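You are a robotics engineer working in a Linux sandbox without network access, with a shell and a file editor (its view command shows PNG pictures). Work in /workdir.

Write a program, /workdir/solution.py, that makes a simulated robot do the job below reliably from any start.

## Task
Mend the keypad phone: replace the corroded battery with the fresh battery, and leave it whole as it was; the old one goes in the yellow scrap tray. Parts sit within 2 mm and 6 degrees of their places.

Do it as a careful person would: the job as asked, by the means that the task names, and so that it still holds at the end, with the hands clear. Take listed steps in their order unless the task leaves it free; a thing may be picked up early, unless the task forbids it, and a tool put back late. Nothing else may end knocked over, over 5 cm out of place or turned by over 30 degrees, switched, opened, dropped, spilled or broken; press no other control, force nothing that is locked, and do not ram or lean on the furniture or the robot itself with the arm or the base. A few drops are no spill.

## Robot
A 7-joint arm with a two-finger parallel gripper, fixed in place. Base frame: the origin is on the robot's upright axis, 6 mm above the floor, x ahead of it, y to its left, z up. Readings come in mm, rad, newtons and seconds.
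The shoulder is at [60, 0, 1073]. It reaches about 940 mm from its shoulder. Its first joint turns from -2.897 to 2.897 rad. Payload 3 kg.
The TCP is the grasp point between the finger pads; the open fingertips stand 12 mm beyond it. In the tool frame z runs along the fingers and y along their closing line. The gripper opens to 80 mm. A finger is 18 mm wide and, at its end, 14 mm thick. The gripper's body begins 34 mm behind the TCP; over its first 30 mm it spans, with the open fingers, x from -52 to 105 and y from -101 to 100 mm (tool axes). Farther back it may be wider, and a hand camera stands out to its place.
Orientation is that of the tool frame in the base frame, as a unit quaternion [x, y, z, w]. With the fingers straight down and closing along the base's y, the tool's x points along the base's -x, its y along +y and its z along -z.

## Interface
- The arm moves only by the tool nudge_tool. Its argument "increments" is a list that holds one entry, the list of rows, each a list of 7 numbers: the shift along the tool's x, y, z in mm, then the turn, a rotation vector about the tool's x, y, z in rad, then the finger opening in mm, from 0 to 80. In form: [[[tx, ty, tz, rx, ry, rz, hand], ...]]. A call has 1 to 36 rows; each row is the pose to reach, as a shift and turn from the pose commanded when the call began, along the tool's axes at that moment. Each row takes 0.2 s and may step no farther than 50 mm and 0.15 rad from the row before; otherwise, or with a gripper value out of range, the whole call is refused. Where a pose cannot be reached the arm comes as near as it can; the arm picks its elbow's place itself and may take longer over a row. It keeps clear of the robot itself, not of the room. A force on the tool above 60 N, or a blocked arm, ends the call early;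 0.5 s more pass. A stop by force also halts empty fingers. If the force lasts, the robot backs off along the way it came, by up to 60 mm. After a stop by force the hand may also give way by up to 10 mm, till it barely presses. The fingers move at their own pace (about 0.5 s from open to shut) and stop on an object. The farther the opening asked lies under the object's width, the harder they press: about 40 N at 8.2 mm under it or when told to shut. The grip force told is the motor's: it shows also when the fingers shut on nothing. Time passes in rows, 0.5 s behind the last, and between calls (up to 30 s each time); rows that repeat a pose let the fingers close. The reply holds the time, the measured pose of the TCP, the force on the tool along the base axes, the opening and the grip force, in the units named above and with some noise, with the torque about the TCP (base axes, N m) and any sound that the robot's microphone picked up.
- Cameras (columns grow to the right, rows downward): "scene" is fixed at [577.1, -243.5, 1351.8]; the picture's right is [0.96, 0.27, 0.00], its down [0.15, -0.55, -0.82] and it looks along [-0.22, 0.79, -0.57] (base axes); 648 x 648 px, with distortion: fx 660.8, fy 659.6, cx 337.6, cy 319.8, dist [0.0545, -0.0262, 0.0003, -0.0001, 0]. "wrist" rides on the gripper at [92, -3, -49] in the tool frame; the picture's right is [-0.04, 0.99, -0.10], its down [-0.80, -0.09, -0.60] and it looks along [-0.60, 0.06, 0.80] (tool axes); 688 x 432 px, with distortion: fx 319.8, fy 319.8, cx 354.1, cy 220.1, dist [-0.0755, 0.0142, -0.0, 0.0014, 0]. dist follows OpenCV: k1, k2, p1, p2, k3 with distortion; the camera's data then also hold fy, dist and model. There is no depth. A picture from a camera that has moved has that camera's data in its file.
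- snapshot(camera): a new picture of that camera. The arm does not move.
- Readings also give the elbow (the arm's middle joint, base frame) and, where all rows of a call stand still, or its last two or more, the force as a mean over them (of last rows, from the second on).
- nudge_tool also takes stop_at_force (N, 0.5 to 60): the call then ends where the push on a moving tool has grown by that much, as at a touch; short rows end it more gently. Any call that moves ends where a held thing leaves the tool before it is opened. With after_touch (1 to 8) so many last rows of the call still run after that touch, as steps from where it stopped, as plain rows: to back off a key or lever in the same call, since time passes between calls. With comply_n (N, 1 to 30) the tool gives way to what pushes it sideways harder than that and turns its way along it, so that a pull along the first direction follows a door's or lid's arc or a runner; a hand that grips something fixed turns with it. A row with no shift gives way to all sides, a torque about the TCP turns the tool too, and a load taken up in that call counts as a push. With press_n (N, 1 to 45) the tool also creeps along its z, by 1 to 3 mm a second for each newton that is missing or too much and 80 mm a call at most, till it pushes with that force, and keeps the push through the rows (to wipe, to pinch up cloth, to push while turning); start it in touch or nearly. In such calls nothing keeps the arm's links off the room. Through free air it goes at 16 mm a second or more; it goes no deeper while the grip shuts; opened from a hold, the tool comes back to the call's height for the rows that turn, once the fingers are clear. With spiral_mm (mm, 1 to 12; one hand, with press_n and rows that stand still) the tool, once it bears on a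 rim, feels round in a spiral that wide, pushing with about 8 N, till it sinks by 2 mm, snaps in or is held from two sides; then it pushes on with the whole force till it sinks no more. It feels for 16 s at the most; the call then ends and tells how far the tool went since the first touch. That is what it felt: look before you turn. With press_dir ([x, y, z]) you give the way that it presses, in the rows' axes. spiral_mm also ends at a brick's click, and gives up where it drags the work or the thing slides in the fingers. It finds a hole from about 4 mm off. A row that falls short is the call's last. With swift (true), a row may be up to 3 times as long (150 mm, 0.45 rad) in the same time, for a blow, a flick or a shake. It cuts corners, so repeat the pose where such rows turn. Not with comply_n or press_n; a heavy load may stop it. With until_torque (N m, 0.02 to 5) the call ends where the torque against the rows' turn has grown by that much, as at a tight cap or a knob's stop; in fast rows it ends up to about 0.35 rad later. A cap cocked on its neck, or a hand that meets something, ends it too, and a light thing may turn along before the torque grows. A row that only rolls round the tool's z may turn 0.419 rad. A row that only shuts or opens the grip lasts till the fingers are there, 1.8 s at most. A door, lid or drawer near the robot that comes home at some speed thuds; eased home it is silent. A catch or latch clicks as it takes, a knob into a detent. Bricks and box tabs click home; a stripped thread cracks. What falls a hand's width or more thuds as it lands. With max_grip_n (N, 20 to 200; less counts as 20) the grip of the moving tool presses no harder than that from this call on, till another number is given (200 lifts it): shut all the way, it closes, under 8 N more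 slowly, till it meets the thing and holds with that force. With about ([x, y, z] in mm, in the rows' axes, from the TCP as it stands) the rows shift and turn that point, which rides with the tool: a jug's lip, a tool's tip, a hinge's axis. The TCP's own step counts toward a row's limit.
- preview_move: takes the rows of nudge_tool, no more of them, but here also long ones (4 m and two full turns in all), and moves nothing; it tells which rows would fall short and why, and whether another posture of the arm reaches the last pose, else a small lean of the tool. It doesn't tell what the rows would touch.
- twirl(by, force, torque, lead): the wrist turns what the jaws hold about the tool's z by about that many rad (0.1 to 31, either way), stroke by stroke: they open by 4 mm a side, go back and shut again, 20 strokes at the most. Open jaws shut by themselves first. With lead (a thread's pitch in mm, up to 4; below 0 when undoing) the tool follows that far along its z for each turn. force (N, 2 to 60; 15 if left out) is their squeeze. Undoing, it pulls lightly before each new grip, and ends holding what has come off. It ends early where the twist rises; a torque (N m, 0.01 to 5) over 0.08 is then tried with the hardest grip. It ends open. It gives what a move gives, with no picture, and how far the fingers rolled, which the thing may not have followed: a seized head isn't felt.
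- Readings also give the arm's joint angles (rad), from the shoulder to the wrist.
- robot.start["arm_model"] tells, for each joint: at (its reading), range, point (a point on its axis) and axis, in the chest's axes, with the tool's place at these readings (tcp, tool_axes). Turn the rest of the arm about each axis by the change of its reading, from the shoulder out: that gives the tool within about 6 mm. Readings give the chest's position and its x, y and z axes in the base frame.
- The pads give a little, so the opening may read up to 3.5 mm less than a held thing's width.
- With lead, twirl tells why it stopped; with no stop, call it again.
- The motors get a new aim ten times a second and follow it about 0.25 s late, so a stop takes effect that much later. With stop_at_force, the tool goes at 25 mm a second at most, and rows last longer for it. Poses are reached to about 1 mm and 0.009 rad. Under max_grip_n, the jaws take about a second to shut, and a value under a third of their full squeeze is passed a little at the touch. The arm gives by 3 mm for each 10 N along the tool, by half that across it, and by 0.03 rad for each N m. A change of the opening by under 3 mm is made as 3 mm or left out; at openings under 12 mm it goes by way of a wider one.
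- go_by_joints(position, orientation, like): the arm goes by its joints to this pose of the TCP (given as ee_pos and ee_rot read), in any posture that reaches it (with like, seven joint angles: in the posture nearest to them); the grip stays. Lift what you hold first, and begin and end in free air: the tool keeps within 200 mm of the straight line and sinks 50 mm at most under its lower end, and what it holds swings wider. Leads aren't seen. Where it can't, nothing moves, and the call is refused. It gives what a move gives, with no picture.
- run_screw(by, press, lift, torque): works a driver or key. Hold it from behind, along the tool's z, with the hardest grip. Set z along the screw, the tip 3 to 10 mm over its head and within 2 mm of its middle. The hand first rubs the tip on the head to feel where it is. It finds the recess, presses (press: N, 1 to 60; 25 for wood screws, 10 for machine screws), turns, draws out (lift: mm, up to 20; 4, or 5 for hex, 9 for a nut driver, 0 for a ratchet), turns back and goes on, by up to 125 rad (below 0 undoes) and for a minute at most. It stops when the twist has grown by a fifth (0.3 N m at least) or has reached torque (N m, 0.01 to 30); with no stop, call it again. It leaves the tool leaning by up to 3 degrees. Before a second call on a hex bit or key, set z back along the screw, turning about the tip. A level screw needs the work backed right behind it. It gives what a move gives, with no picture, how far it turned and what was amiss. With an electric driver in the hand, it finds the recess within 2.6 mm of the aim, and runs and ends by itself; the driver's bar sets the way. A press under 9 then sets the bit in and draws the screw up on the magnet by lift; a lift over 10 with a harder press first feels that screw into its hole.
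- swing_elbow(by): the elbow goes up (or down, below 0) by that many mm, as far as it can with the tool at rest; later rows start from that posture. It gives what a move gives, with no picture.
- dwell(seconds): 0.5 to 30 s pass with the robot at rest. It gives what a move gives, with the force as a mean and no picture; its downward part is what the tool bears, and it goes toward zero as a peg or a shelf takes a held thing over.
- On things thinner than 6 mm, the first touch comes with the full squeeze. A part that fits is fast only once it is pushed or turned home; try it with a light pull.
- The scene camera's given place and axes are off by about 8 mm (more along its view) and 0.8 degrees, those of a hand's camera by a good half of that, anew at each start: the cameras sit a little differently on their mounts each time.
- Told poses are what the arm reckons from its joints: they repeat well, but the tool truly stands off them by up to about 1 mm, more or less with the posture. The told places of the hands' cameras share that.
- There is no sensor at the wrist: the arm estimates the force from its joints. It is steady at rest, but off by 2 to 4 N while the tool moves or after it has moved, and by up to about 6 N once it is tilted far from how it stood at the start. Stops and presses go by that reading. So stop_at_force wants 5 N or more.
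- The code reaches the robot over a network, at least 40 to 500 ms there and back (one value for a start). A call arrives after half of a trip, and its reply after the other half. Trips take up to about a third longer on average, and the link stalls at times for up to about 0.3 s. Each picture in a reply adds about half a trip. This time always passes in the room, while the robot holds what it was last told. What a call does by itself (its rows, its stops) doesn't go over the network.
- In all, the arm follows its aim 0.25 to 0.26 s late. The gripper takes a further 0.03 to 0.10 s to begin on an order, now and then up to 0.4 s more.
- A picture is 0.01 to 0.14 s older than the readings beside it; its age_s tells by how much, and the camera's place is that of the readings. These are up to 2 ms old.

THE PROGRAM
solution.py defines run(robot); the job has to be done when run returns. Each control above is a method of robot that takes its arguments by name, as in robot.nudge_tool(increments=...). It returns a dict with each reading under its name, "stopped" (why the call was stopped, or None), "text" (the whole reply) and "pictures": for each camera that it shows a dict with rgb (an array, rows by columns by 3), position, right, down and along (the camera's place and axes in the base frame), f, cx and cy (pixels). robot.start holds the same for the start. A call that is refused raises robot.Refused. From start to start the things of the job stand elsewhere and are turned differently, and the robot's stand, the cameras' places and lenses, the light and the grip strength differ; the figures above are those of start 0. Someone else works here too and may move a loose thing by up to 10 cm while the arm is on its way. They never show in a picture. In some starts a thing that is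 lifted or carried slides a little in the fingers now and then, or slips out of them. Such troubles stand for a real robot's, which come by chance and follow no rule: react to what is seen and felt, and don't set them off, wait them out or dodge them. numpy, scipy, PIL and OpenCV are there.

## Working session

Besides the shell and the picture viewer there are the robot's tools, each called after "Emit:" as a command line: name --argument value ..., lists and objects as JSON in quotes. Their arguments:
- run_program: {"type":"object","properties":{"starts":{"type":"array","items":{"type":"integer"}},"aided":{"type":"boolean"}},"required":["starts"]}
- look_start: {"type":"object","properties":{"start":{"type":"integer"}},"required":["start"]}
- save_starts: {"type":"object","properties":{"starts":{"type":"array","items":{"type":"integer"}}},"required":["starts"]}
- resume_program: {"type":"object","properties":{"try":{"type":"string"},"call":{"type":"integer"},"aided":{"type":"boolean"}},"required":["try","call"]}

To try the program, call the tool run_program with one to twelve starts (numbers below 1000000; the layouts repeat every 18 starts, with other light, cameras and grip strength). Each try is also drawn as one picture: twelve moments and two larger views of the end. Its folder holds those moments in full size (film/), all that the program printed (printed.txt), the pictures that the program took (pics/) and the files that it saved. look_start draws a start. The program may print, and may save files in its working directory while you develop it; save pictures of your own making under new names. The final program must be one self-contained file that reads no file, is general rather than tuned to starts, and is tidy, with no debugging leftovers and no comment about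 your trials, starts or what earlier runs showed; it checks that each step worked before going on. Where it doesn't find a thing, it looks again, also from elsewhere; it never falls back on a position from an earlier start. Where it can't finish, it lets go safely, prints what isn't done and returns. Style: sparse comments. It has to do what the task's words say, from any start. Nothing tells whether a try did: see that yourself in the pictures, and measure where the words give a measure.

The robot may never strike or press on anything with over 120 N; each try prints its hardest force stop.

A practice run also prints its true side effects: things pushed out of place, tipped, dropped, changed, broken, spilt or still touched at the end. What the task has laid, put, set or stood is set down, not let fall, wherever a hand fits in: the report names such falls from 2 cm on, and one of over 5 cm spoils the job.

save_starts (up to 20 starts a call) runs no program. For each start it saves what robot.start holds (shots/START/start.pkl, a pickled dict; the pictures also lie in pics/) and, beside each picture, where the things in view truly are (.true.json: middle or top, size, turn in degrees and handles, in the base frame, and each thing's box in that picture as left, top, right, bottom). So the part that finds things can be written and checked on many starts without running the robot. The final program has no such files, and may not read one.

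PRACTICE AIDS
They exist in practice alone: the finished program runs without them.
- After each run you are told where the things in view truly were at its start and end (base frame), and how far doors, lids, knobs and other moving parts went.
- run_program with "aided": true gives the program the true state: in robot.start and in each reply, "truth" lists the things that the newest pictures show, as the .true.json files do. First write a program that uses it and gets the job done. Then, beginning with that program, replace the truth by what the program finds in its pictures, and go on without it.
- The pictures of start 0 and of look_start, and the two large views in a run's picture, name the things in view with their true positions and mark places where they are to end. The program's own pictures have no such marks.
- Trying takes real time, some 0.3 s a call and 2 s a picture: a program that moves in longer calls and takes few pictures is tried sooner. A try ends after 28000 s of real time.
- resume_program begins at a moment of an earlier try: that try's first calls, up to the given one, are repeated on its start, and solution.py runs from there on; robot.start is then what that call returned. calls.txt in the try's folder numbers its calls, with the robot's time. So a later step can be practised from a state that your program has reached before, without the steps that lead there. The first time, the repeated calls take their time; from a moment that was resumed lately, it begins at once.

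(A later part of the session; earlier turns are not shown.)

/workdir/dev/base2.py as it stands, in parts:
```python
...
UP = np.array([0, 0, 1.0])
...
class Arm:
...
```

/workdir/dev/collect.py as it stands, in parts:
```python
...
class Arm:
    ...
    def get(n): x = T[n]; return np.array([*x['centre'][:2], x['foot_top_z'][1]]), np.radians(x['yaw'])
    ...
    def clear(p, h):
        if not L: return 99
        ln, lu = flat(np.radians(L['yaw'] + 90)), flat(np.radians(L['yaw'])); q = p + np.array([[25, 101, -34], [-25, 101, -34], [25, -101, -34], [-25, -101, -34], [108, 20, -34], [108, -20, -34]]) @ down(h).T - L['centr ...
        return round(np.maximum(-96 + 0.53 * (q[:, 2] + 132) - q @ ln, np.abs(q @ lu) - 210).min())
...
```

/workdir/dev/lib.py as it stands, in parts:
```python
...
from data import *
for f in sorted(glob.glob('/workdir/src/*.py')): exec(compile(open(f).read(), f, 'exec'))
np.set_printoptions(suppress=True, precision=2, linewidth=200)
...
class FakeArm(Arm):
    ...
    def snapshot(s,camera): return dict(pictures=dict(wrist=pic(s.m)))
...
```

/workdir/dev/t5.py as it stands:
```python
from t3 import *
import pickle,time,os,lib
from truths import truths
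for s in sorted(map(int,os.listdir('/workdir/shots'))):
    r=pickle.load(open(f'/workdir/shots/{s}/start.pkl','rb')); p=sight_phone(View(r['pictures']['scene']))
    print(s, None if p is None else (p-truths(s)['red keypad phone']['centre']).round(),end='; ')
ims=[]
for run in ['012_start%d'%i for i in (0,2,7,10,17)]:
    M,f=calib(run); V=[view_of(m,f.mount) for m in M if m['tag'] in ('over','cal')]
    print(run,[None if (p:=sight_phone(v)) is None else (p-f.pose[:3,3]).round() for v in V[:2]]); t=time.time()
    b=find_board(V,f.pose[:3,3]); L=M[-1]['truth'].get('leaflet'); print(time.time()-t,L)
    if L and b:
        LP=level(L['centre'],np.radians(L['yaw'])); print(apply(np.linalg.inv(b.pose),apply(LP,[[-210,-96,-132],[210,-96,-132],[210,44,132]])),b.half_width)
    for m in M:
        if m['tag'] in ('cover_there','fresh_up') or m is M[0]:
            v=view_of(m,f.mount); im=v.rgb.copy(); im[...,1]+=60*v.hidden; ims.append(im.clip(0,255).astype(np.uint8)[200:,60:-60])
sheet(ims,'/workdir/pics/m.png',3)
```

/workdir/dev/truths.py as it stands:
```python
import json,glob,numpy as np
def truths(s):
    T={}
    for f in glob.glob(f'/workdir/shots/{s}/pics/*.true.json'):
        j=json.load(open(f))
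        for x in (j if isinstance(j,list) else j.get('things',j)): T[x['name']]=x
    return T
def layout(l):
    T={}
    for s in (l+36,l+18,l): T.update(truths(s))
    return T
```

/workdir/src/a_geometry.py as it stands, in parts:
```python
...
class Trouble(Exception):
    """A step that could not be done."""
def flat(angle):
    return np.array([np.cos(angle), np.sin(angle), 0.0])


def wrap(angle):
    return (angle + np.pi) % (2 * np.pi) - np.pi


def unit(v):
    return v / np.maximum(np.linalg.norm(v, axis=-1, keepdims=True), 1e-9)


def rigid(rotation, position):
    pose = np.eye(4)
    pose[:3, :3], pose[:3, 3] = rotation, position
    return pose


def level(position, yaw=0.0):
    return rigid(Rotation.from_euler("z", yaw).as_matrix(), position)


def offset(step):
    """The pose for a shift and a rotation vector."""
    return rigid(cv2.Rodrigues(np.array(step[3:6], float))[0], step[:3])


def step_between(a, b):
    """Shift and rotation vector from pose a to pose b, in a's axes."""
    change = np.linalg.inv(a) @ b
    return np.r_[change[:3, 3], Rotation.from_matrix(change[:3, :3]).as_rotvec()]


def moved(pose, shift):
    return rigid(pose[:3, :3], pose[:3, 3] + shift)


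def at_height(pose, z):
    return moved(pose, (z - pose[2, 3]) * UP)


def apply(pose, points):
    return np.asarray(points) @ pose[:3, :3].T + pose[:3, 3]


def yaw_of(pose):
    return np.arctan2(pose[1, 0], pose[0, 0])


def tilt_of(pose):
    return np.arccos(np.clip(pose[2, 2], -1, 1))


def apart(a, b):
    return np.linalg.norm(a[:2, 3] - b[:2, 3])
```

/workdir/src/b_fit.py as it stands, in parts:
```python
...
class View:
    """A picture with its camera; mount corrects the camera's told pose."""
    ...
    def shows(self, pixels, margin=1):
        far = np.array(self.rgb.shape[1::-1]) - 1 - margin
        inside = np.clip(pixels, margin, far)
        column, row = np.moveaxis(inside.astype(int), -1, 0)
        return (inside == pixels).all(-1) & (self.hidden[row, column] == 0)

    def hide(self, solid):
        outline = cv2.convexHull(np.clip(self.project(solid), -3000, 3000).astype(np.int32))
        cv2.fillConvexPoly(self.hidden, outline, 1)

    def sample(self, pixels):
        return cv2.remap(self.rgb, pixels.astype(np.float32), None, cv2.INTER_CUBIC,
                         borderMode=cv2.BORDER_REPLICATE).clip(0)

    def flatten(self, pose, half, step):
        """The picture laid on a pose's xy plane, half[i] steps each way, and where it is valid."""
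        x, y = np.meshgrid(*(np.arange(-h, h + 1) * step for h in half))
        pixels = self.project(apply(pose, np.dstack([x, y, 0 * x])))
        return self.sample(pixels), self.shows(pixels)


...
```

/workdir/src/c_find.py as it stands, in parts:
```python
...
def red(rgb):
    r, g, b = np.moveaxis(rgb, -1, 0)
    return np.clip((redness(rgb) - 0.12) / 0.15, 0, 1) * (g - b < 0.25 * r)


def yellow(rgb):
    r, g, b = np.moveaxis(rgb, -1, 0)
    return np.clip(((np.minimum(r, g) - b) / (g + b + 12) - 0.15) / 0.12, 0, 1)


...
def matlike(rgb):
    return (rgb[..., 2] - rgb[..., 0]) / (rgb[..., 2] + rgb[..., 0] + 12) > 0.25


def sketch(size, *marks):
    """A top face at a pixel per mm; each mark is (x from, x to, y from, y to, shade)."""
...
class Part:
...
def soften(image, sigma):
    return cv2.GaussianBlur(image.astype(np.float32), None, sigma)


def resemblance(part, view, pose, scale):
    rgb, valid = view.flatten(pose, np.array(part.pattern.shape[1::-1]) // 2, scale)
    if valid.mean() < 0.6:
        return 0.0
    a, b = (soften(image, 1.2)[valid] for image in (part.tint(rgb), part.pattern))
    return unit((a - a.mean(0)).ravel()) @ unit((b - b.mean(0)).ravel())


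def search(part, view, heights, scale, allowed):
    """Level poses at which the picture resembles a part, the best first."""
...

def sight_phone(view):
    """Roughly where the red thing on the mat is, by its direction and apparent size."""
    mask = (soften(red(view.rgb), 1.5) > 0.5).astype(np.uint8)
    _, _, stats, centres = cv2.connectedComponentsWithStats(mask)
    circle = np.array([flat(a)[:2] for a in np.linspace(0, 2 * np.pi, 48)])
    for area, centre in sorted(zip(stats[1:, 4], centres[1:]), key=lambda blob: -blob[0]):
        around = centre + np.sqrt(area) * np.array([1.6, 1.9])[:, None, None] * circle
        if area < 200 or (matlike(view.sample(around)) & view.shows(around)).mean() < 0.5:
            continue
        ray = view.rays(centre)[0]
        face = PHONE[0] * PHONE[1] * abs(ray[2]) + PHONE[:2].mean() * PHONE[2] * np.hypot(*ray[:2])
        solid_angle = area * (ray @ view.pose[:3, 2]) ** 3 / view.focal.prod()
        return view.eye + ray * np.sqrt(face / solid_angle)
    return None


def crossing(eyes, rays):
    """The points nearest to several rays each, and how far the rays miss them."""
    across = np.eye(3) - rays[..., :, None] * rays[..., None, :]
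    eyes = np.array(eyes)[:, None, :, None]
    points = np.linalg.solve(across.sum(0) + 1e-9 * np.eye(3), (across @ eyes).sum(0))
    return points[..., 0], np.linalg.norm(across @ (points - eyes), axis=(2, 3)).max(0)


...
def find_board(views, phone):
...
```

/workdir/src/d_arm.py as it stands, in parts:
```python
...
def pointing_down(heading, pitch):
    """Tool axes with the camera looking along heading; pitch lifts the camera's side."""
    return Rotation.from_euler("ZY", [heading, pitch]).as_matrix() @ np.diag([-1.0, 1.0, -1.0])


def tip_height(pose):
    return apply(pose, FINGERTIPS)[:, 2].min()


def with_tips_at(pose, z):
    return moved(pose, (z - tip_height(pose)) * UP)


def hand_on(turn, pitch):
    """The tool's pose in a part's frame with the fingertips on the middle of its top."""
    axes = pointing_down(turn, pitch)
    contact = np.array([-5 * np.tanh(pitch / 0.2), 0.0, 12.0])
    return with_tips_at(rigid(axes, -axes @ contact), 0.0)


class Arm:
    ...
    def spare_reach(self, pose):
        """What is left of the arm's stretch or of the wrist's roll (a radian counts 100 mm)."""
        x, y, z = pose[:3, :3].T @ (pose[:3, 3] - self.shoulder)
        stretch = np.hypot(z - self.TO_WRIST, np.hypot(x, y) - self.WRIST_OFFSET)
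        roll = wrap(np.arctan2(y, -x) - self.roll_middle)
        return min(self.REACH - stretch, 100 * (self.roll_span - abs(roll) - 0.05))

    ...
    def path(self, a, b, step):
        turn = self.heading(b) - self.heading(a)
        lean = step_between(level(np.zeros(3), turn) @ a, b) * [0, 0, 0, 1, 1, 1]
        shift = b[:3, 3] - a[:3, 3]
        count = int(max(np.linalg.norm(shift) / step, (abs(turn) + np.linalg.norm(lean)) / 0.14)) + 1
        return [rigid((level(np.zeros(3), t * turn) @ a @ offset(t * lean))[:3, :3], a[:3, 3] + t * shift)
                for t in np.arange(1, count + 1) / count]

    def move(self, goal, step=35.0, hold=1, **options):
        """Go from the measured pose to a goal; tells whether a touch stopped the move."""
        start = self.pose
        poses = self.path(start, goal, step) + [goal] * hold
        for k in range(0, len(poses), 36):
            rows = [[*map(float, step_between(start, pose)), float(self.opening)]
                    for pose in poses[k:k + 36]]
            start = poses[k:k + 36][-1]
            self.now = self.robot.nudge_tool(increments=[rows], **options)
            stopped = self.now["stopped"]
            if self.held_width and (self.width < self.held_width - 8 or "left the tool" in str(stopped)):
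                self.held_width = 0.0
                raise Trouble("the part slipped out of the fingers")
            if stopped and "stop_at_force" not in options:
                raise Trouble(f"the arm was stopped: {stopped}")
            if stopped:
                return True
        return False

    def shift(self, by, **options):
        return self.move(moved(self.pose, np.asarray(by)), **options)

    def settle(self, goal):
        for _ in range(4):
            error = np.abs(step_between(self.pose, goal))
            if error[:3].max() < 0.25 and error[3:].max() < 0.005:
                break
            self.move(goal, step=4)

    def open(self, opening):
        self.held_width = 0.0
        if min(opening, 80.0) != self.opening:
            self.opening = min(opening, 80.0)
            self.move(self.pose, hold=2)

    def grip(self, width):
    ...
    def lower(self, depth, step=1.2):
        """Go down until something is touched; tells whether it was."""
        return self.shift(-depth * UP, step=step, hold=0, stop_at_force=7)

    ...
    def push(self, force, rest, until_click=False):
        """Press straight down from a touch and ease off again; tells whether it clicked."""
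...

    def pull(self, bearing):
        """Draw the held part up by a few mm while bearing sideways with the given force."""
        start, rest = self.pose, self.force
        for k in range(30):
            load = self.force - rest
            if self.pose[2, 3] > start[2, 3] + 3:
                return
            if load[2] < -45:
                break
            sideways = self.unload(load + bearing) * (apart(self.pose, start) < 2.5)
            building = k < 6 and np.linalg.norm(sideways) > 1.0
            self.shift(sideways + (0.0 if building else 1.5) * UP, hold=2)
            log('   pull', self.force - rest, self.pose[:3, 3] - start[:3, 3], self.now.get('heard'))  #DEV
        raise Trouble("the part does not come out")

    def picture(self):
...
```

View /workdir/pics/m.png

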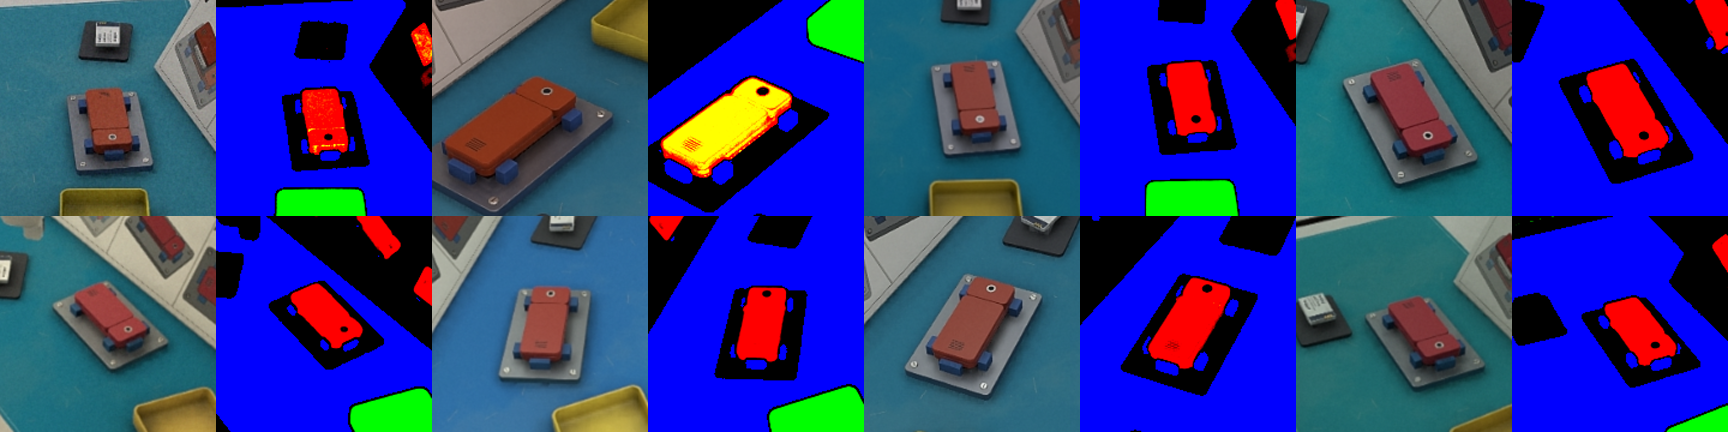

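```bash
cd /workdir && python3 - <<'EOF'
c=open('src/c_find.py').read()
c=c.replace("* (g - b < 0.25 * r)","* (g - b < 0.42 * (r - b))")
c=c.replace("- 0.15) / 0.12, 0, 1)\n","- 0.15) / 0.12, 0, 1) * (g - b > 0.5 * (r - b))\n")
i,j=c.index('def sight_phone'),c.index('def crossing')
c=c[:i]+'''def sight_phone(view):
    """Roughly where the red thing on the mat is, by its direction and apparent size."""
    mask = (soften(red(view.rgb), 1.5) > 0.5).astype(np.uint8)
    circle = np.array([flat(a)[:2] for a in np.linspace(0, 2 * np.pi, 48)])
    blobs = []
    for contour in cv2.findContours(mask, cv2.RETR_EXTERNAL, cv2.CHAIN_APPROX_SIMPLE)[0]:
        m = cv2.moments(cv2.convexHull(contour))
        if m["m00"] > 400:
            centre = np.array([m["m10"], m["m01"]]) / m["m00"]
            around = centre + np.sqrt(m["m00"]) * np.array([1.6, 2.0, 2.4])[:, None, None] * circle
            on_mat = (matlike(view.sample(around)) & view.shows(around)).mean()
            blobs.append((on_mat, m["m00"], tuple(centre)))
    on_mat, area, centre = max(blobs, default=(0, 0, None))
    if on_mat < 0.4:
        return None
    ray = view.rays(centre)[0]
    face = PHONE[0] * PHONE[1] * abs(ray[2]) + PHONE[:2].mean() * PHONE[2] * np.hypot(*ray[:2]) / 2
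    solid_angle = area * (ray @ view.pose[:3, 2]) ** 3 / view.focal.prod()
    return view.eye + ray * np.sqrt(face / solid_angle)


'''+c[j:]
c=c.replace('''def sight_phone''','''def grille_at_foot(view, pose, scale):
    """The cover's pose, turned round if its speaker grille shows at the other end."""
    def grain(end):
        patch, _ = view.flatten(end @ level([GRILLE_X * scale, 0, 0]), (16, 12), 0.4)
        return np.abs(np.diff(patch[..., 0].mean(0))).mean()

    return max([pose, pose @ level(np.zeros(3), np.pi)], key=grain)


def sight_phone''')
c+='''class Mat:
    """A map of the work mat around the phone."""
    STEP = 3.0
    HALF = (140, 100)

    def __init__(self, views, frame):
        self.frame = frame
        plans = [view.flatten(frame, self.HALF, self.STEP) for view in views]
        bare = np.any([matlike(rgb) & valid for rgb, valid in plans], axis=0)
        labels, _ = ndimage.label(ndimage.binary_opening(ndimage.median_filter(bare, 3), iterations=2))
        bare = labels == 1 + np.bincount(labels.ravel(), minlength=2)[1:].argmax()
        whole = np.zeros(bare.shape, np.uint8)
        if bare.any():
            cv2.fillConvexPoly(whole, cv2.convexHull(cv2.findNonZero(bare.astype(np.uint8))), 1)
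        self.room = ndimage.distance_transform_edt(bare) * self.STEP
        self.beyond = ndimage.distance_transform_edt(whole == 0) * self.STEP

    def read(self, layer, points):
        cells = apply(np.linalg.inv(self.frame), points)[:, :2] / self.STEP + self.HALF
        return ndimage.map_coordinates(layer, cells.T[::-1], order=1, mode="nearest")


'''
open('src/c_find.py','w').write(c)
EOF
cat > src/e_bench.py <<'EOF'
# ---------------------------------------------------------------- looking round the bench

LEVEL_SLACK = np.array([10, 10, 10, 0, 0, 0.2])
TILT_SLACK = np.array([10, 10, 10, 0.3, 0.3, 0.2])
MOUNT_SLACK = np.array([3, 3, 5, 0.007, 0.007, 0.007])


class Bench:
    """Knows where things are and moves the hand safely among them."""

    def __init__(self, robot):
        self.robot = robot
        self.arm = Arm(robot)
        self.scale = 1.0
        self.board = self.mat = None
        self.phone = Part("phone", PHONE, phone_edges, red, sketch(PHONE, (38, 45, -4, 4, 0.0)))
        self.cover = Part("cover", COVER, cover_edges, red, sketch(COVER), COVER_SEAT)
        self.tray = Part("scrap tray", TRAY, None, yellow, sketch(TRAY))
        self.old = Part("corroded battery", BATTERY, corroded_edges, np.sqrt, None, BATTERY_SEAT)
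        label = sketch(BATTERY, (15, 24, -15, 15, 0.2), (22, 25, 3, 11, 0.3),
                       (-22, -2, 3, 13, 0.75), (-19, 1, -12, -9, 0.5))
        self.fresh = Part("fresh battery", BATTERY, fresh_edges, light, label, BATTERY_SEAT)

    @property
    def top(self):
        return self.phone.pose[2, 3]

    @property
    def table(self):
        return self.top - JIG_HEIGHT * self.scale

    @property
    def outward(self):
        """The heading across the phone, away from the robot."""
        side = np.sign(self.phone.pose[:3, 1] @ (self.phone.pose[:3, 3] - self.arm.shoulder))
        return yaw_of(self.phone.pose) + side * np.pi / 2

    def seat(self, part):
        return self.phone.pose @ level(part.seat * self.scale)

    def clearance(self, pose):
        points = apply(pose, HAND)
        near_phone = np.linalg.norm(points[:, :2] - self.phone.pose[:2, 3], axis=1) < 85
        spare = (points[:, 2] - np.where(near_phone, self.top, self.table + 20)).min()
        return min(spare, self.board.clearance(points)) if self.board else spare

    def strain(self, pose):
        """How awkward a tool pose is; infinite if it cannot be taken."""
        reach = self.arm.spare_reach(pose)
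        room = self.clearance(pose) - 5 if reach > 0 else -1
        if room < 0:
            return np.inf
        overhang = self.mat.read(self.mat.beyond, apply(pose, HAND[:14])).max() if self.mat else 0
        return max(0, 1 - reach / 16) + max(0, 0.5 - room / 24) + max(0, overhang - 70) / 60

    def travel(self, goal, step=35.0, hold=1):
        """Go to a pose, by a detour upward and away from the leaflet where that is needed."""
        start = self.arm.pose
        away = unit(self.board.pose[:3, 2] * [1, 1, 0]) if self.board else -flat(self.outward)
        low = self.top + 12
        for rise, back in product((0, 25, 70), (0, 25, 50, 90, 140)):
            stops = [moved(with_tips_at(end, max(tip_height(end), low + rise)), back * away)
                     for end in (start, goal)]
            if not back and not rise:
                stops = [stop for stop, end in zip(stops, (start, goal)) if tip_height(end) < low - 7]
            route = [start, *stops, goal]
            poses = [pose for a, b in zip(route, route[1:]) for pose in self.arm.path(a, b, 20)]
            needed = min(4, self.clearance(start) - 1)
            if all(self.clearance(pose) > needed and self.arm.spare_reach(pose) > -2 for pose in poses):
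                break
        else:
            raise Trouble("there is no free way for the hand")
        if back and tip_height(start) < low - 7:
            self.arm.move(with_tips_at(start, low), hold=0)
        for stop in stops:
            self.arm.move(stop, step, hold=0)
        for _ in range(3):
            self.arm.move(goal, step, hold)
            if np.linalg.norm(step_between(self.arm.pose, goal) * [1, 1, 1, 100, 100, 100]) < 6:
                return
            log('fell short', step_between(self.arm.pose, goal), self.arm.spare_reach(goal), self.arm.now['joint angles'])  #DEV
        raise Trouble("the hand did not get where it was sent")

    def look(self, target, heading, pitch=0.0, distance=150.0):
        """A picture of a point, from as near to the wished view as the arm can stand."""
        def options():
            for turn, lean, extra, back in VIEW_CHANGES:
                axes = pointing_down(heading + turn, pitch + lean)
                sight = axes @ apply(self.arm.camera, [0, 0, distance + extra])
                pose = rigid(axes, target - sight + back * inward)
                yield with_tips_at(pose, max(tip_height(pose), self.top + 15))

        inward = unit((self.arm.shoulder - target) * [1, 1, 0])
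        pose = next((pose for pose in options()
                     if self.arm.spare_reach(pose) > 10 and self.clearance(pose) > 12), None)
        if pose is None:
            raise Trouble("there is no place to look from")
        self.travel(pose, hold=2)
        self.arm.open(80)
        return self.arm.picture()

    def overviews(self, back=0.0):
        for along in (0, -150, 150):
            target = apply(self.phone.pose, [along, 0, 0]) - back * flat(self.outward)
            yield self.look(target, self.outward, 0.1, 330)

    def allowed(self, pose):
        return not self.board or self.board.clearance([pose[:3, 3]]) > 0

    def first_views(self):
        """Pictures from the hand's present height: where the scene camera points, then all round."""
        arm = self.arm
        height, start = max(arm.pose[2, 3], arm.shoulder[2] - 50), arm.pose[:3, 3] - arm.shoulder
        seen = sight_phone(View(self.robot.snapshot(camera="scene")["pictures"]["scene"]))
        stands = [(np.arctan2(start[1], start[0]) + turn, 520) for turn in (0, -0.7, -1.4, 0.7, 1.4)]
        if seen is not None:
            x, y, _ = seen - arm.shoulder
            stands.insert(0, (np.arctan2(y, x), np.clip(np.hypot(x, y) - 150, 400, 650)))
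        for azimuth, radius in stands:
            stand = rigid(pointing_down(azimuth, 0.05), arm.shoulder + radius * flat(azimuth))
            arm.move(at_height(stand, height), hold=2)
            yield arm.picture()

    def find_phone(self):
        for view in self.first_views():
            seen = sight_phone(view)
            poses = [] if seen is None else search(self.phone, view, [seen[2]], 1.0, self.allowed)
            for pose in poses:
                if apart(pose, level(seen)) < 25:
                    return pose
        raise Trouble("the phone is nowhere to be seen")

    def calibrate(self, views, reaches):
        """Measure the phone's pose and size together with the hand camera's true mount."""
        result = fit(phone_edges, views, self.phone.pose, self.scale, LEVEL_SLACK,
                     0.05, MOUNT_SLACK, reaches)
        log('calibrate', result.pose, round(result.scale, 3), result.mount, round(result.support, 2))  #DEV
        if result.support < 0.5:
            raise Trouble("the phone could not be measured")
        self.phone.pose, self.scale, self.arm.mount = result.pose, result.scale, result.mount
        for view in views:
            view.mount = result.mount

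    def survey(self):
        self.phone.pose = self.find_phone()
        views = list(self.overviews())
        sights = [(view.eye, sight_phone(view)) for view in views]
        sights = [(eye, unit(seen - eye)[None]) for eye, seen in sights
                  if seen is not None and apart(level(seen), self.phone.pose) < 60]
        if len(sights) > 1:
            eyes, rays = zip(*sights)
            self.phone.pose[:3, 3] = crossing(eyes, np.array(rays))[0][0] + 4 * UP
        self.calibrate(views, (12, 8, 6, 4, 3, 2))
        self.board = find_board(views, self.phone.pose[:3, 3])
        if not self.board:
            views += self.overviews(back=-50)
            self.board = find_board(views, self.phone.pose[:3, 3])

        across, along = self.outward, yaw_of(self.phone.pose) + np.pi
        stations = [(0, across - 0.6 * wrap(along - across), 0.0, 170), (35, across, 0.25, 140),
                    (-35, across, -0.05, 150), (0, along, 0.5, 150), (10, along, 0.0, 130)]
        close = [self.look(apply(self.phone.pose, [x, 0, 0]), *station) for x, *station in stations]
        self.calibrate(views + close, (24, 16, 10, 6, 4, 3, 2, 2))
        self.board = find_board(views + close, self.phone.pose[:3, 3])
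        self.mat = Mat(views, at_height(self.phone.pose, self.table))
        for part in (self.tray, self.fresh):
            sightings = [(resemblance(part, view, pose, self.scale), pose) for view in views
                         for pose in search(part, view, [self.table + 18], self.scale, self.allowed)]
            part.pose = max(sightings, key=lambda entry: entry[0], default=(0, None))[1]
        self.cover.pose, self.old.pose = self.seat(self.cover), self.seat(self.old)

    def spot(self, part, view):
        heights = [16] if part is self.tray else [8, 20, 32]
        return search(part, view, self.table + np.array(heights), self.scale, self.allowed)

    def guesses(self, part):
        if part.pose is not None:
            yield part.pose
        for back in (0, 90):
            for view in self.overviews(back):
                yield from self.spot(part, view)[:2]

    def match(self, part, views, pose):
        """The best fit of a part near a pose, level unless it clearly lies tilted."""
        result = fit(part.edges, views, pose, self.scale, LEVEL_SLACK)
        tilted = fit(part.edges, views, result.pose, self.scale, TILT_SLACK)
        if tilt_of(tilted.pose) > 0.04 and tilted.support > result.support + 0.05:
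            result = tilted
        likeness = resemblance(part, views[-1], result.pose, self.scale)
        log('   match', part.name, len(views), result.pose, round(result.support, 2), round(likeness, 2))  #DEV
        return result if result.support > 0.35 and likeness > 0.6 else None

    def measure(self, part, guess):
        heading = self.arm.heading(self.arm.pose)
        if part is self.tray:
            return next(iter(self.spot(part, self.look(guess[:3, 3], heading, 0.3, 240))), None)
        view = self.look(guess[:3, 3], heading, 0.35, 190)
        for pose in self.spot(part, view):
            rough = self.match(part, [view], pose)
            if rough:
                if part is self.cover:
                    rough.pose = grille_at_foot(view, rough.pose, self.scale)
                views = [self.look(rough.pose[:3, 3], yaw_of(rough.pose) + np.pi, pitch, 135)
                         for pitch in (0.5, 0.0)]
                fine = self.match(part, [view] + views, rough.pose)
                if fine:
                    return fine.pose
        return None

    def locate(self, part):
        """Measure where a part lies, looking further afield if it is not where it was."""
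        for guess in self.guesses(part):
            pose = self.measure(part, guess)
            if pose is not None:
                log('located', part.name, pose, error_of(part, pose))  #DEV
                part.pose = pose
                return pose
        raise Trouble(f"the {part.name} is nowhere to be seen")


EOF
python3 - <<'EOF'
e=open('/workdir/src/e_bench.py').read()
e=e.replace('''0.007, 0.007])

''','''0.007, 0.007])

# Changes of heading, pitch, distance and aim for a view that is blocked, the mildest first.
VIEW_CHANGES = sorted(product(np.arange(-9, 10) / 3, (0, 0.15, -0.15, -0.3, -0.5, -0.7),
                              (0, 30, 70, 140), (0, 30, 60, 110)),
                      key=lambda c: np.linalg.norm(np.divide(c, (1.0, 0.4, 70, 45))))

''',1)
open('/workdir/src/e_bench.py','w').write(e)
EOF
cd dev; python3 t5.py | head -1 | cut -c1-900
```

```text
0 [ 28. -29.  19.]; 1 [-39.  15.  51.]; 2 [ 1. 19. 38.]; 3 [-2. 11.  6.]; 4 [-62. -13.  39.]; 5 [-28.  -3.  30.]; 6 [-19.  -2.  14.]; 7 [ 17. -66.  63.]; 8 [ 3. -8. -8.]; 9 [ 26. -49.  34.]; 10 [  9. -31.  30.]; 11 [-51.   9.  73.]; 12 [-28.   2.  34.]; 13 [ 31. -53.  35.]; 14 [  2. -48.  24.]; 15 [  2. -24.  42.]; 16 [  6. -62.  27.]; 17 [-17.  19. -40.]; 18 [-50.  30.  28.]; 19 [ 10. -51.  46.]; 20 [-5. 17. 31.]; 21 [ 5.  6. -8.]; 22 [-39.  -8.  21.]; 23 [-18.   1.  18.]; 24 [-23.  -2.  17.]; 25 [-30.  17.  58.]; 26 [-31.   7.  34.]; 27 [-88. -15.  55.]; 28 [-23.  15.  17.]; 29 [-53. -17.  77.]; 30 [ 7. -2. -6.]; 31 [ 14. -68.  44.]; 32 [-51.   6.  46.]; 33 [  5. -45.  28.]; 34 [-20.  12.  11.]; 35 [-18.  25. -16.]; 38 [11.  4. 25.]; 46 [-62.   4.  66.]; 012_start0 [array([-1., -1., -4.]), array([-1., -3., -2.])]
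```

```bash
cd /workdir && python3 - <<'EOF'
c=open('src/c_find.py').read()
c=c.replace("np.hypot(*ray[:2]) / 2\n","np.hypot(*ray[:2])\n")
open('src/c_find.py','w').write(c)
e=open('src/e_bench.py').read()
e=e.replace('''    def spot(self, part, view):
        heights''','''    def masked(self, view):
        """Blank out the phone's head, which is as red as the cover."""
        view.hide(apply(self.phone.pose, HEAD_SOLID * self.scale))
        return view

    def spot(self, part, view):
        heights''')
e=e.replace("search(part, view, self.table + np.array(heights)","search(part, self.masked(view), self.table + np.array(heights)")
e=e.replace("self.match(part, [view] + views, rough.pose)","self.match(part, [view, *map(self.masked, views)], rough.pose)")
open('src/e_bench.py','w').write(e)
EOF
cat > src/f_job.py <<'EOF'
# ---------------------------------------------------------------- the repair

BY_THE_SIDES = np.pi
PITCHES = np.radians(np.arange(-15, 41, 5))


class Repair(Bench):
    def __init__(self, robot):
        super().__init__(robot)
        self.held = None
        self.grip = None
        self.untouched = {self.cover, self.old}
        self.seat_touch = {}
        self.failed_grasps = []
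        self.blocked_spots = []

    def near_seat(self, part, distance, angle):
        error = step_between(self.seat(part), part.pose)
        return np.linalg.norm(error[:2]) < distance and abs(error[2]) < 4 and abs(error[5]) < angle

    def hand_for(self, part, turn, pitch):
        """The tool's pose in the part's frame, the fingertips just above its underside."""
        return moved(hand_on(turn, pitch), (1.1 - part.size[2] * self.scale) * UP)

    def span(self, part, turn):
        return part.size[int(abs(np.cos(turn)) > 0.5)] * self.scale

    def choose_grasp(self, part, to_seat):
        def cost(grasp):
            turn, pitch = grasp
            hand = self.hand_for(part, turn, pitch)
            onward = self.strain(self.seat(part) @ hand) if to_seat else 0.0
            regrip = 4.0 if to_seat else 1.5
            return (self.strain(part.pose @ hand) + 2.5 * abs(pitch)
                    + (min(onward, regrip) if turn == BY_THE_SIDES else regrip)
                    + 3 * self.failed_grasps.count((part, turn)))

        turns = [turn for turn in (BY_THE_SIDES, 0.0, np.pi / 2, -np.pi / 2) if self.span(part, turn) < 66]
        best = min(product(turns, PITCHES), key=cost)
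        log('grasp', part.name, np.degrees(best), round(cost(best), 2), self.arm.spare_reach(part.pose @ self.hand_for(part, *best)), self.clearance(part.pose @ self.hand_for(part, *best)))  #DEV
        if cost(best) == np.inf:
            raise Trouble(f"the {part.name} is out of the hand's reach")
        return best

    def above(self, pose):
        return with_tips_at(pose, max(self.top + 8, tip_height(pose) + 8))

    def feel(self, touch, force=0.0):
        """Touch a top with the fingertips, pressing it home if asked; gives the pose at the touch."""
        arm = self.arm
        self.travel(self.above(touch))
        arm.open(12)
        if arm.move(moved(touch, 6 * UP), step=5, hold=2, stop_at_force=8):
            raise Trouble("something is in the way of the fingers")
        rest = arm.force
        if not arm.lower(14):
            raise Trouble("the part is not where it was seen")
        log('   touch', arm.pose[:3, 3] - touch[:3, 3], arm.force - rest)  #DEV
        if force:
            arm.push(force, rest)
            arm.shift(3 * UP)
            arm.settle(at_height(touch, arm.pose[2, 3]))
            arm.lower(10)
            log('   touch', arm.pose[:3, 3] - touch[:3, 3], arm.force - rest)  #DEV
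        found = at_height(touch, arm.pose[2, 3])
        arm.shift(8 * UP)
        return found

    def head_in(self, view, slack=(2, 2, 2, 0, 0, 0.01)):
        result = fit(head_edges, [view], self.phone.pose, self.scale, slack, reaches=(12, 8, 5, 3, 2, 2))
        log('   head', step_between(self.phone.pose, result.pose) * [1, 1, 1, 57, 57, 57], round(result.support, 2))  #DEV
        return result

    def refresh_phone(self, view):
        head = self.head_in(view)
        if head.support < 0.5:
            raise Trouble("the phone is not in its place")
        self.phone.pose = head.pose

    def refresh_grip(self, view):
        """Measure how the held part sits in the fingers, since it may have slid."""
        def attempt(slide, sink, lean):
            guess = view.tool @ self.grip @ offset([slide, 0, -sink, 0, lean, 0])
            return fit(self.held.edges, [view], guess, self.scale, [4, 0.6, 2, 0.01, 0.05, 0.02])

        best = attempt(0, 0, 0)
        if best.support < 0.8:
            others = [attempt(*start) for start in product((0, -4, 4, -9, 9), (0, 3), (0, -0.2, 0.2))]
            best = max(others, key=lambda result: result.support)
        log('   in hand', step_between(view.tool @ self.grip, best.pose) * [1, 1, 1, 57, 57, 57], round(best.support, 2))  #DEV
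        if best.support < 0.45:
            raise Trouble(f"the {self.held.name} sits badly in the fingers")
        self.grip = np.linalg.inv(view.tool) @ best.pose

    def pick(self, part, to_seat=False):
        arm = self.arm
        seated = self.near_seat(part, 2.5, 0.07)
        turn, pitch = self.choose_grasp(part, to_seat or seated)
        self.travel(moved(self.above(part.pose @ hand_on(turn, pitch)), 4 * UP), hold=2)
        arm.open(80)
        view = arm.picture()
        if part in self.untouched:
            self.refresh_phone(view)
            part.pose = self.seat(part)
        elif not self.match(part, [view], part.pose):
            raise Trouble(f"the {part.name} has moved")
        self.failed_grasps.append((part, turn))
        expected = part.pose @ hand_on(turn, pitch)
        touch = self.feel(expected)
        if part in self.untouched:
            self.seat_touch[part] = touch
        part.pose = moved(part.pose, touch[:3, 3] - expected[:3, 3])
        grasp = part.pose @ self.hand_for(part, turn, pitch)
        arm.open(self.span(part, turn) + 12)
        if arm.move(grasp, step=2, stop_at_force=8) and arm.pose[2, 3] > grasp[2, 3] + 1.5:
            raise Trouble(f"a finger finds no room beside the {part.name}")
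        arm.settle(grasp)
        self.untouched.discard(part)
        arm.grip(self.span(part, turn))
        self.failed_grasps.clear()
        self.held, self.grip = part, np.linalg.inv(arm.pose) @ part.pose
        dev_in_hand(self)  #DEV
        if seated:
            self.unseat()
        arm.move(self.above(arm.pose), step=8)

    def unseat(self):
        """Pull the gripped part off; if the phone comes along, jam it against its jig's end."""
        arm = self.arm
        home, rest = arm.pose, arm.force
        for bearing in (0, 15, 21, 28):
            arm.pull(-bearing * self.phone.pose[:3, 0])
            arm.move(at_height(home, max(arm.pose[2, 3], home[2, 3] + 4)), hold=2)
            head = self.head_in(arm.picture(), (1, 1, 4, 0, 0, 0.01))
            if head.support > 0.5 and abs(head.pose[2, 3] - self.top) < 2:
                return
            arm.settle(moved(home, 3 * UP))
            arm.move(home, step=1.5, stop_at_force=8)
            arm.push(14, rest)
        self.release()
        raise Trouble("the phone comes out of its jig")

    def release(self):
        arm = self.arm
        self.held.pose = arm.pose @ self.grip
        arm.open(arm.width + 11)
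        arm.move(self.above(arm.pose), step=12)

    def set_down(self, pose):
        arm, goal = self.arm, pose @ np.linalg.inv(self.grip)
        self.travel(self.above(goal), step=25)
        touched = arm.move(moved(goal, 4 * UP), step=4, stop_at_force=8) or arm.lower(13)
        log('set down', touched, arm.pose[:3, 3] - goal[:3, 3], pose)  #DEV
        if not touched or arm.pose[2, 3] > goal[2, 3] + 7:
            self.blocked_spots.append(pose)
            arm.move(self.above(arm.pose), step=12)
            raise Trouble(f"the {self.held.name} cannot be set down there")
        arm.shift(2 * UP, hold=0)
        self.release()

    def park(self):
        """Lay the held part on bare mat, where it is easy to take up again for the phone."""
        part, hand = self.held, np.linalg.inv(self.grip)
        length, width, height = part.size * self.scale
        footprint = np.array([[x * length, y * (width + 40), 0]
                              for x, y in product(np.linspace(-0.5, 0.5, 5), repeat=2)])
        others = [(other.pose, other.size) for other in (self.tray, self.cover, self.fresh, self.old)
                  if other is not part and other.pose is not None]
        others += [(pose, BATTERY) for pose in self.blocked_spots]
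        best, lowest = None, np.inf
        for x, y, turn in product(range(-240, 241, 12), range(-180, 181, 12), (0, 0.5, -0.5, 1, -1)):
            cost = np.hypot(x, y) / 100 + abs(turn)
            if cost > lowest:
                continue
            pose = at_height(self.seat(part) @ level([x, y, 0], turn), self.table + height)
            points = apply(pose, footprint)
            room = min(self.mat.read(self.mat.room, points).min(),
                       *((np.abs(apply(np.linalg.inv(at), points)) - size / 2)[:, :2].max(1).min()
                         for at, size in others))
            if room > 6:
                cost += max(0, 1 - room / 20) + apart(pose, self.arm.pose) / 400 + self.strain(pose @ hand)
                cost += self.strain(pose @ self.hand_for(part, BY_THE_SIDES, 0.0))
                if cost < lowest:
                    best, lowest = pose, cost
        if best is None:
            raise Trouble(f"there is no room to lay down the {part.name}")
        self.set_down(best)

    def insert(self):
        arm, part = self.arm, self.held
        goal = self.seat(part) @ np.linalg.inv(self.grip)
        if self.grip[0, 0] < 0.5 or self.strain(goal) == np.inf:
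            return self.park()
        self.travel(self.above(goal), step=25, hold=2)
        for height in (10, 10) if part is self.cover else (5, 3.5):
            view = arm.picture()
            self.refresh_grip(view)
            self.refresh_phone(view)
            goal = self.seat(part) @ np.linalg.inv(self.grip)
            if arm.spare_reach(goal) < 0 or self.clearance(goal) < 3:
                raise Trouble(f"the {part.name} has turned in the fingers")
            arm.settle(at_height(goal, arm.pose[2, 3]))
            arm.settle(moved(goal, height * UP))
        rest = arm.force
        arm.move(goal, step=1.5, hold=2, stop_at_force=7)
        log('   lowered', step_between(goal, arm.pose) * [1, 1, 1, 57, 57, 57], arm.force - rest)  #DEV
        arm.push(10, rest)
        log('   pushed', step_between(goal, arm.pose) * [1, 1, 1, 57, 57, 57], arm.force - rest)  #DEV
        if part is self.fresh and arm.pose[2, 3] > goal[2, 3] + 0.9:
            arm.wriggle()
            log('   spiral', step_between(goal, arm.pose) * [1, 1, 1, 57, 57, 57], arm.force - rest)  #DEV
        dev_in_hand(self)  #DEV
        self.release()

    def refit(self, part, touch, force):
        """Bring a part to its seat; once it lies there, press it and feel that it is home."""
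        self.locate(part)
        log('   off seat', step_between(self.seat(part), part.pose) * [1, 1, 1, 57, 57, 57])  #DEV
        if self.near_seat(part, 2.0, 0.05):
            if self.feel(touch, force)[2, 3] < touch[2, 3] + 0.7:
                return True
        self.pick(part, to_seat=True)
        self.insert()
        return False

    def take_off_cover(self):
        if self.cover not in self.untouched:
            pose = self.locate(self.cover)
            if pose[2, 3] < self.table + COVER[2] * self.scale + 2.5 and tilt_of(pose) < 0.05:
                return True
        self.pick(self.cover)
        self.park()
        return False

    def scrap_old_battery(self):
        old = self.old
        if old.pattern is None:
            view = self.look(old.pose[:3, 3], yaw_of(old.pose) + np.pi, 0.5)
            seen = fit(old.edges, [view], self.seat(old), self.scale, LEVEL_SLACK / 5)
            log('old in bay', step_between(self.seat(old), seen.pose), seen.support)  #DEV
            if seen.support < 0.5:
                raise Trouble("no battery shows in the open phone")
            old.pattern = old.tint(view.flatten(seen.pose, (25, 15), self.scale)[0])
        tray = self.locate(self.tray)
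        if old not in self.untouched:
            x, y, z = step_between(tray, self.locate(old))[:3]
            if abs(x) < 38 and abs(y) < 32 and z < 2:
                return True
        self.pick(old)
        self.drop_in_tray()
        return False

    def drop_in_tray(self):
        hand, height = np.linalg.inv(self.grip), self.table + 4 + BATTERY[2] * self.scale

        def cost(pose):
            turn = self.arm.heading(pose @ hand) - self.arm.heading(self.arm.pose)
            return self.strain(pose @ hand) + abs(turn) / 3 + apart(pose, self.tray.pose) / 15 + 8 * tilt_of(pose)

        for _ in range(3):
            poses = [at_height(self.tray.pose @ level([x, 0, 0], turn) @ offset([0, 0, 0, 0, lean, 0]),
                               height + 25 * abs(lean))
                     for x, turn, lean in product((0, -15, 15), np.arange(12) * np.pi / 6, (0, -0.3, 0.3))]
            pose = min(poses, key=cost)
            if cost(pose) == np.inf:
                break
            self.travel(self.above(pose @ hand), step=25, hold=2)
            seen = self.spot(self.tray, self.arm.picture())
            log('   tray', [step_between(self.tray.pose, s)[[0, 1, 5]] for s in seen])  #DEV
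            if not seen:
                break
            if apart(seen[0], self.tray.pose) < 15:
                return self.set_down(pose)
            self.tray.pose = seen[0]
        raise Trouble("the scrap tray cannot be reached where it was")

    def fit_fresh_battery(self):
        return self.refit(self.fresh, self.seat_touch[self.old], 20)

    def close_phone(self):
        return self.refit(self.cover, self.seat_touch[self.cover], 46)

    def look_round(self):
        self.survey()
        return True

    def free_hand(self):
        """Put down whatever is held and raise the hand."""
        arm = self.arm
        try:
            if self.mat:
                arm.move(self.above(arm.pose), step=8)
            for _ in range(2):
                if arm.held_width:
                    self.park()
        except (Trouble, self.robot.Refused):
            if arm.held_width:
                arm.lower(50, step=3)
                self.release()

    def carry_out(self, step):
        """Repeat a step until it sees its work done."""
        for _ in range(9):
            try:
                log('==', step.__name__, self.arm.now['time'])  #DEV
                if step():
                    return True
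            except (Trouble, self.robot.Refused) as trouble:
                print(f"Trouble: {trouble}.")
                self.free_hand()
        return False


def run(robot):
    repair = Repair(robot)
    steps = [(repair.look_round, "finding the phone"),
             (repair.take_off_cover, "taking off the cover"),
             (repair.scrap_old_battery, "putting the corroded battery in the scrap tray"),
             (repair.fit_fresh_battery, "fitting the fresh battery"),
             (repair.close_phone, "closing the phone")]
    while steps and repair.carry_out(steps[0][0]):
        steps.pop(0)
    if repair.mat:
        repair.look(repair.phone.pose[:3, 3], repair.outward, 0.1, 300)
    print("Not done: " + ", ".join(name for _, name in steps) + "." if steps else "The phone is mended.")
EOF
python3 - <<'EOF'
d=open('/workdir/src/d_arm.py').read()
d=d.replace('''    def pull(self, bearing):''','''    def wriggle(self):
        """Feel for the seat in a small spiral under a light push."""
        down = list(map(float, -self.pose[2, :3]))
        self.move(self.pose, hold=4, press_n=12, press_dir=down, spiral_mm=3)
        self.shift(3 * UP)

    def pull(self, bearing):''')
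d=d.replace('''if stopped and "stop_at_force" not in options:''','''if stopped and not options.keys() & {"stop_at_force", "press_n"}:''')
open('/workdir/src/d_arm.py','w').write(d)
EOF
cat > dev/devtail.py <<'EOF'


import pickle, traceback, time as _time
np.set_printoptions(suppress=True, precision=2, linewidth=200)
DEV = dict(T={}, meta=[], calls=[], n=0, lines=[])
_print = print
def log(*a):
    a = [np.r_[x[:3, 3], np.degrees([yaw_of(x), tilt_of(x)])].round(1) if getattr(x, 'shape', 0) == (4, 4) else round(float(x), 2) if isinstance(x, float) else x for x in a]
    DEV['lines'].append(f"[{DEV['n']}/p{len(DEV['meta']) - 1}] " + ' '.join(map(str, a)))
def print(*a):
    log('!!', *a); _print(f"[{DEV['n']}]", *a)
def error_of(part, pose):
    x = DEV['T'].get({'cover': 'battery cover', 'scrap tray': 'yellow scrap tray'}.get(part.name, part.name))
    return '' if not x else ('truth', (pose[:3, 3] - [*x['centre'][:2], x['foot_top_z'][1]]).round(1).tolist(), x['yaw'], x['tilt'])
def dev_in_hand(s):
    if not EXTRA: return
    v = s.arm.picture(); s.head_in(v)
    f = fit(s.held.edges, [v], v.tool @ s.grip, s.scale, [4, 0.6, 2, 0.01, 0.05, 0.02])
    log('   (dev in hand)', step_between(v.tool @ s.grip, f.pose) * [1, 1, 1, 57, 57, 57], f.support)
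class Spy:
    def __init__(s, robot):
        s.r = robot; s.start = robot.start; s.Refused = robot.Refused; s.now = robot.start
    def nudge_tool(s, **kw):
        r = s.now = s.r.nudge_tool(**kw); DEV['n'] += 1; rows = kw.pop('increments')[0]
        DEV['calls'].append(f"[{DEV['n']}] t{r['time']} n{len(rows)} {np.round(rows[-1], 3).tolist()} {kw} -> {r['ee_pos']} F {r.get('mean force', r['wrist_force'])} w {r['gripper_width']} g {r['grasp_force']} {r.get('heard') or ''} {r['stopped'] or ''}")
        if r.get('heard'): log('   heard', r['heard'])
        return r
    def snapshot(s, camera):
        r = s.r.snapshot(camera=camera); DEV['n'] += 1
        for x in r.pop('truth', []): DEV['T'][x['name']] = x
        if camera == 'wrist':
            DEV['meta'].append(dict(tag=str(DEV['n']) + 'c', cam={k: v for k, v in r['pictures']['wrist'].items() if k != 'rgb'}, pos=s.now['ee_pos'], quat=s.now['ee_rot'], width=s.now['gripper_width'], truth=dict(DEV['T'])))
        return r
_run = run
EXTRA = False
def run(robot):
    t = _time.process_time()
    try: _run(Spy(robot))
    except Exception: print(traceback.format_exc())
    finally:
        _print('calls', DEV['n'], 'pics', len(DEV['meta']), 'cpu', round(_time.process_time() - t))
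        pickle.dump(DEV['meta'], open('meta.pkl', 'wb')); open('log.txt', 'w').write('\n'.join(DEV['lines']) + '\n'); open('moves.txt', 'w').write('\n'.join(DEV['calls']) + '\n')
EOF
cat > dev/build.py <<'EOF'
import glob,sys
s=''.join(open(f).read() for f in sorted(glob.glob('/workdir/src/*.py')))
if 'final' in sys.argv: s=''.join(l for l in s.splitlines(True) if '#DEV' not in l)
else:
    s+=open('/workdir/dev/devtail.py').read()
    if 'extra' in sys.argv: s=s.replace('EXTRA = False','EXTRA = True')
    for a in sys.argv[1:]:
        if a.endswith('.py'): s+=open(a).read()
compile(s,'solution.py','exec'); open('/workdir/solution.py','w').write(s); print(len(s.splitlines()),'lines')
EOF
python3 dev/build.py extra
```

```text
1295 lines
```

Emit:
run_program --starts '[0,7]' --aided true

```text
start 0: the program ran to its end; ended at 340 s after 266 calls; force stops 1, the hardest at 60 N; side effects: none; picture: runs/019_start0/film.png
truly, at the start (base frame, mm): fresh battery middle [299.0, 505.0, 753.0], turned -53.0 degrees; red keypad phone middle [436.0, 491.0, 758.0], turned -52.0 degrees; battery cover middle [427.0, 502.0, 762.0], turned -52.0 degrees; scrap top [570.0, 325.0, 738.0], turned -47.0 degrees; battery rest middle [300.0, 500.0, 742.0], turned -54.0 degrees
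truly, at the end (base frame, mm): red keypad phone middle [436.0, 491.0, 758.0], turned -52.0 degrees; battery cover middle [427.0, 502.0, 762.0], turned -52.0 degrees; corroded battery middle [582.0, 310.0, 741.0], turned -50.0 degrees; scrap top [570.0, 325.0, 738.0], turned -47.0 degrees; battery rest middle [300.0, 500.0, 742.0], turned -54.0 degrees; yellow scrap tray middle [570.0, 325.0, 747.0], turned -47.0 degrees; leaflet middle [662.0, 529.0, 867.0], turned -48.0 degrees; eye cup middle [557.0, 110.0, 744.0], turned -101.0 degrees
[156] Trouble: the arm was stopped: stopped in row 3: the force on the tool passed its limit at 60 N (the readings are from after the stop); the commanded pose is now the measured one.
[266] The phone is mended.
calls 266 pics 52 cpu 6

start 7: the program ran to its end; ended at 514 s after 340 calls; force stops 0; side effects: none; picture: runs/019_start7/film.png
truly, at the start (base frame, mm): fresh battery middle [599.0, 395.0, 763.0], turned 115.0 degrees; red keypad phone middle [470.0, 558.0, 772.0], turned -51.0 degrees; battery cover middle [460.0, 570.0, 776.0], turned -51.0 degrees; scrap top [305.0, 671.0, 750.0], turned 131.0 degrees
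truly, at the end (base frame, mm): red keypad phone middle [470.0, 558.0, 772.0], turned -51.0 degrees; battery cover middle [460.0, 570.0, 776.0], turned -51.0 degrees; corroded battery middle [315.0, 655.0, 753.0], turned -50.0 degrees; scrap top [305.0, 671.0, 750.0], turned 131.0 degrees; yellow scrap tray middle [305.0, 671.0, 759.0], turned 131.0 degrees; battery rest middle [601.0, 391.0, 753.0], turned 110.0 degrees; leaflet middle [721.0, 621.0, 879.0], turned -52.0 degrees
[104] Trouble: the scrap tray cannot be reached where it was.
[140] Trouble: the scrap tray cannot be reached where it was.
[340] The phone is mended.
calls 340 pics 66 cpu 10
```

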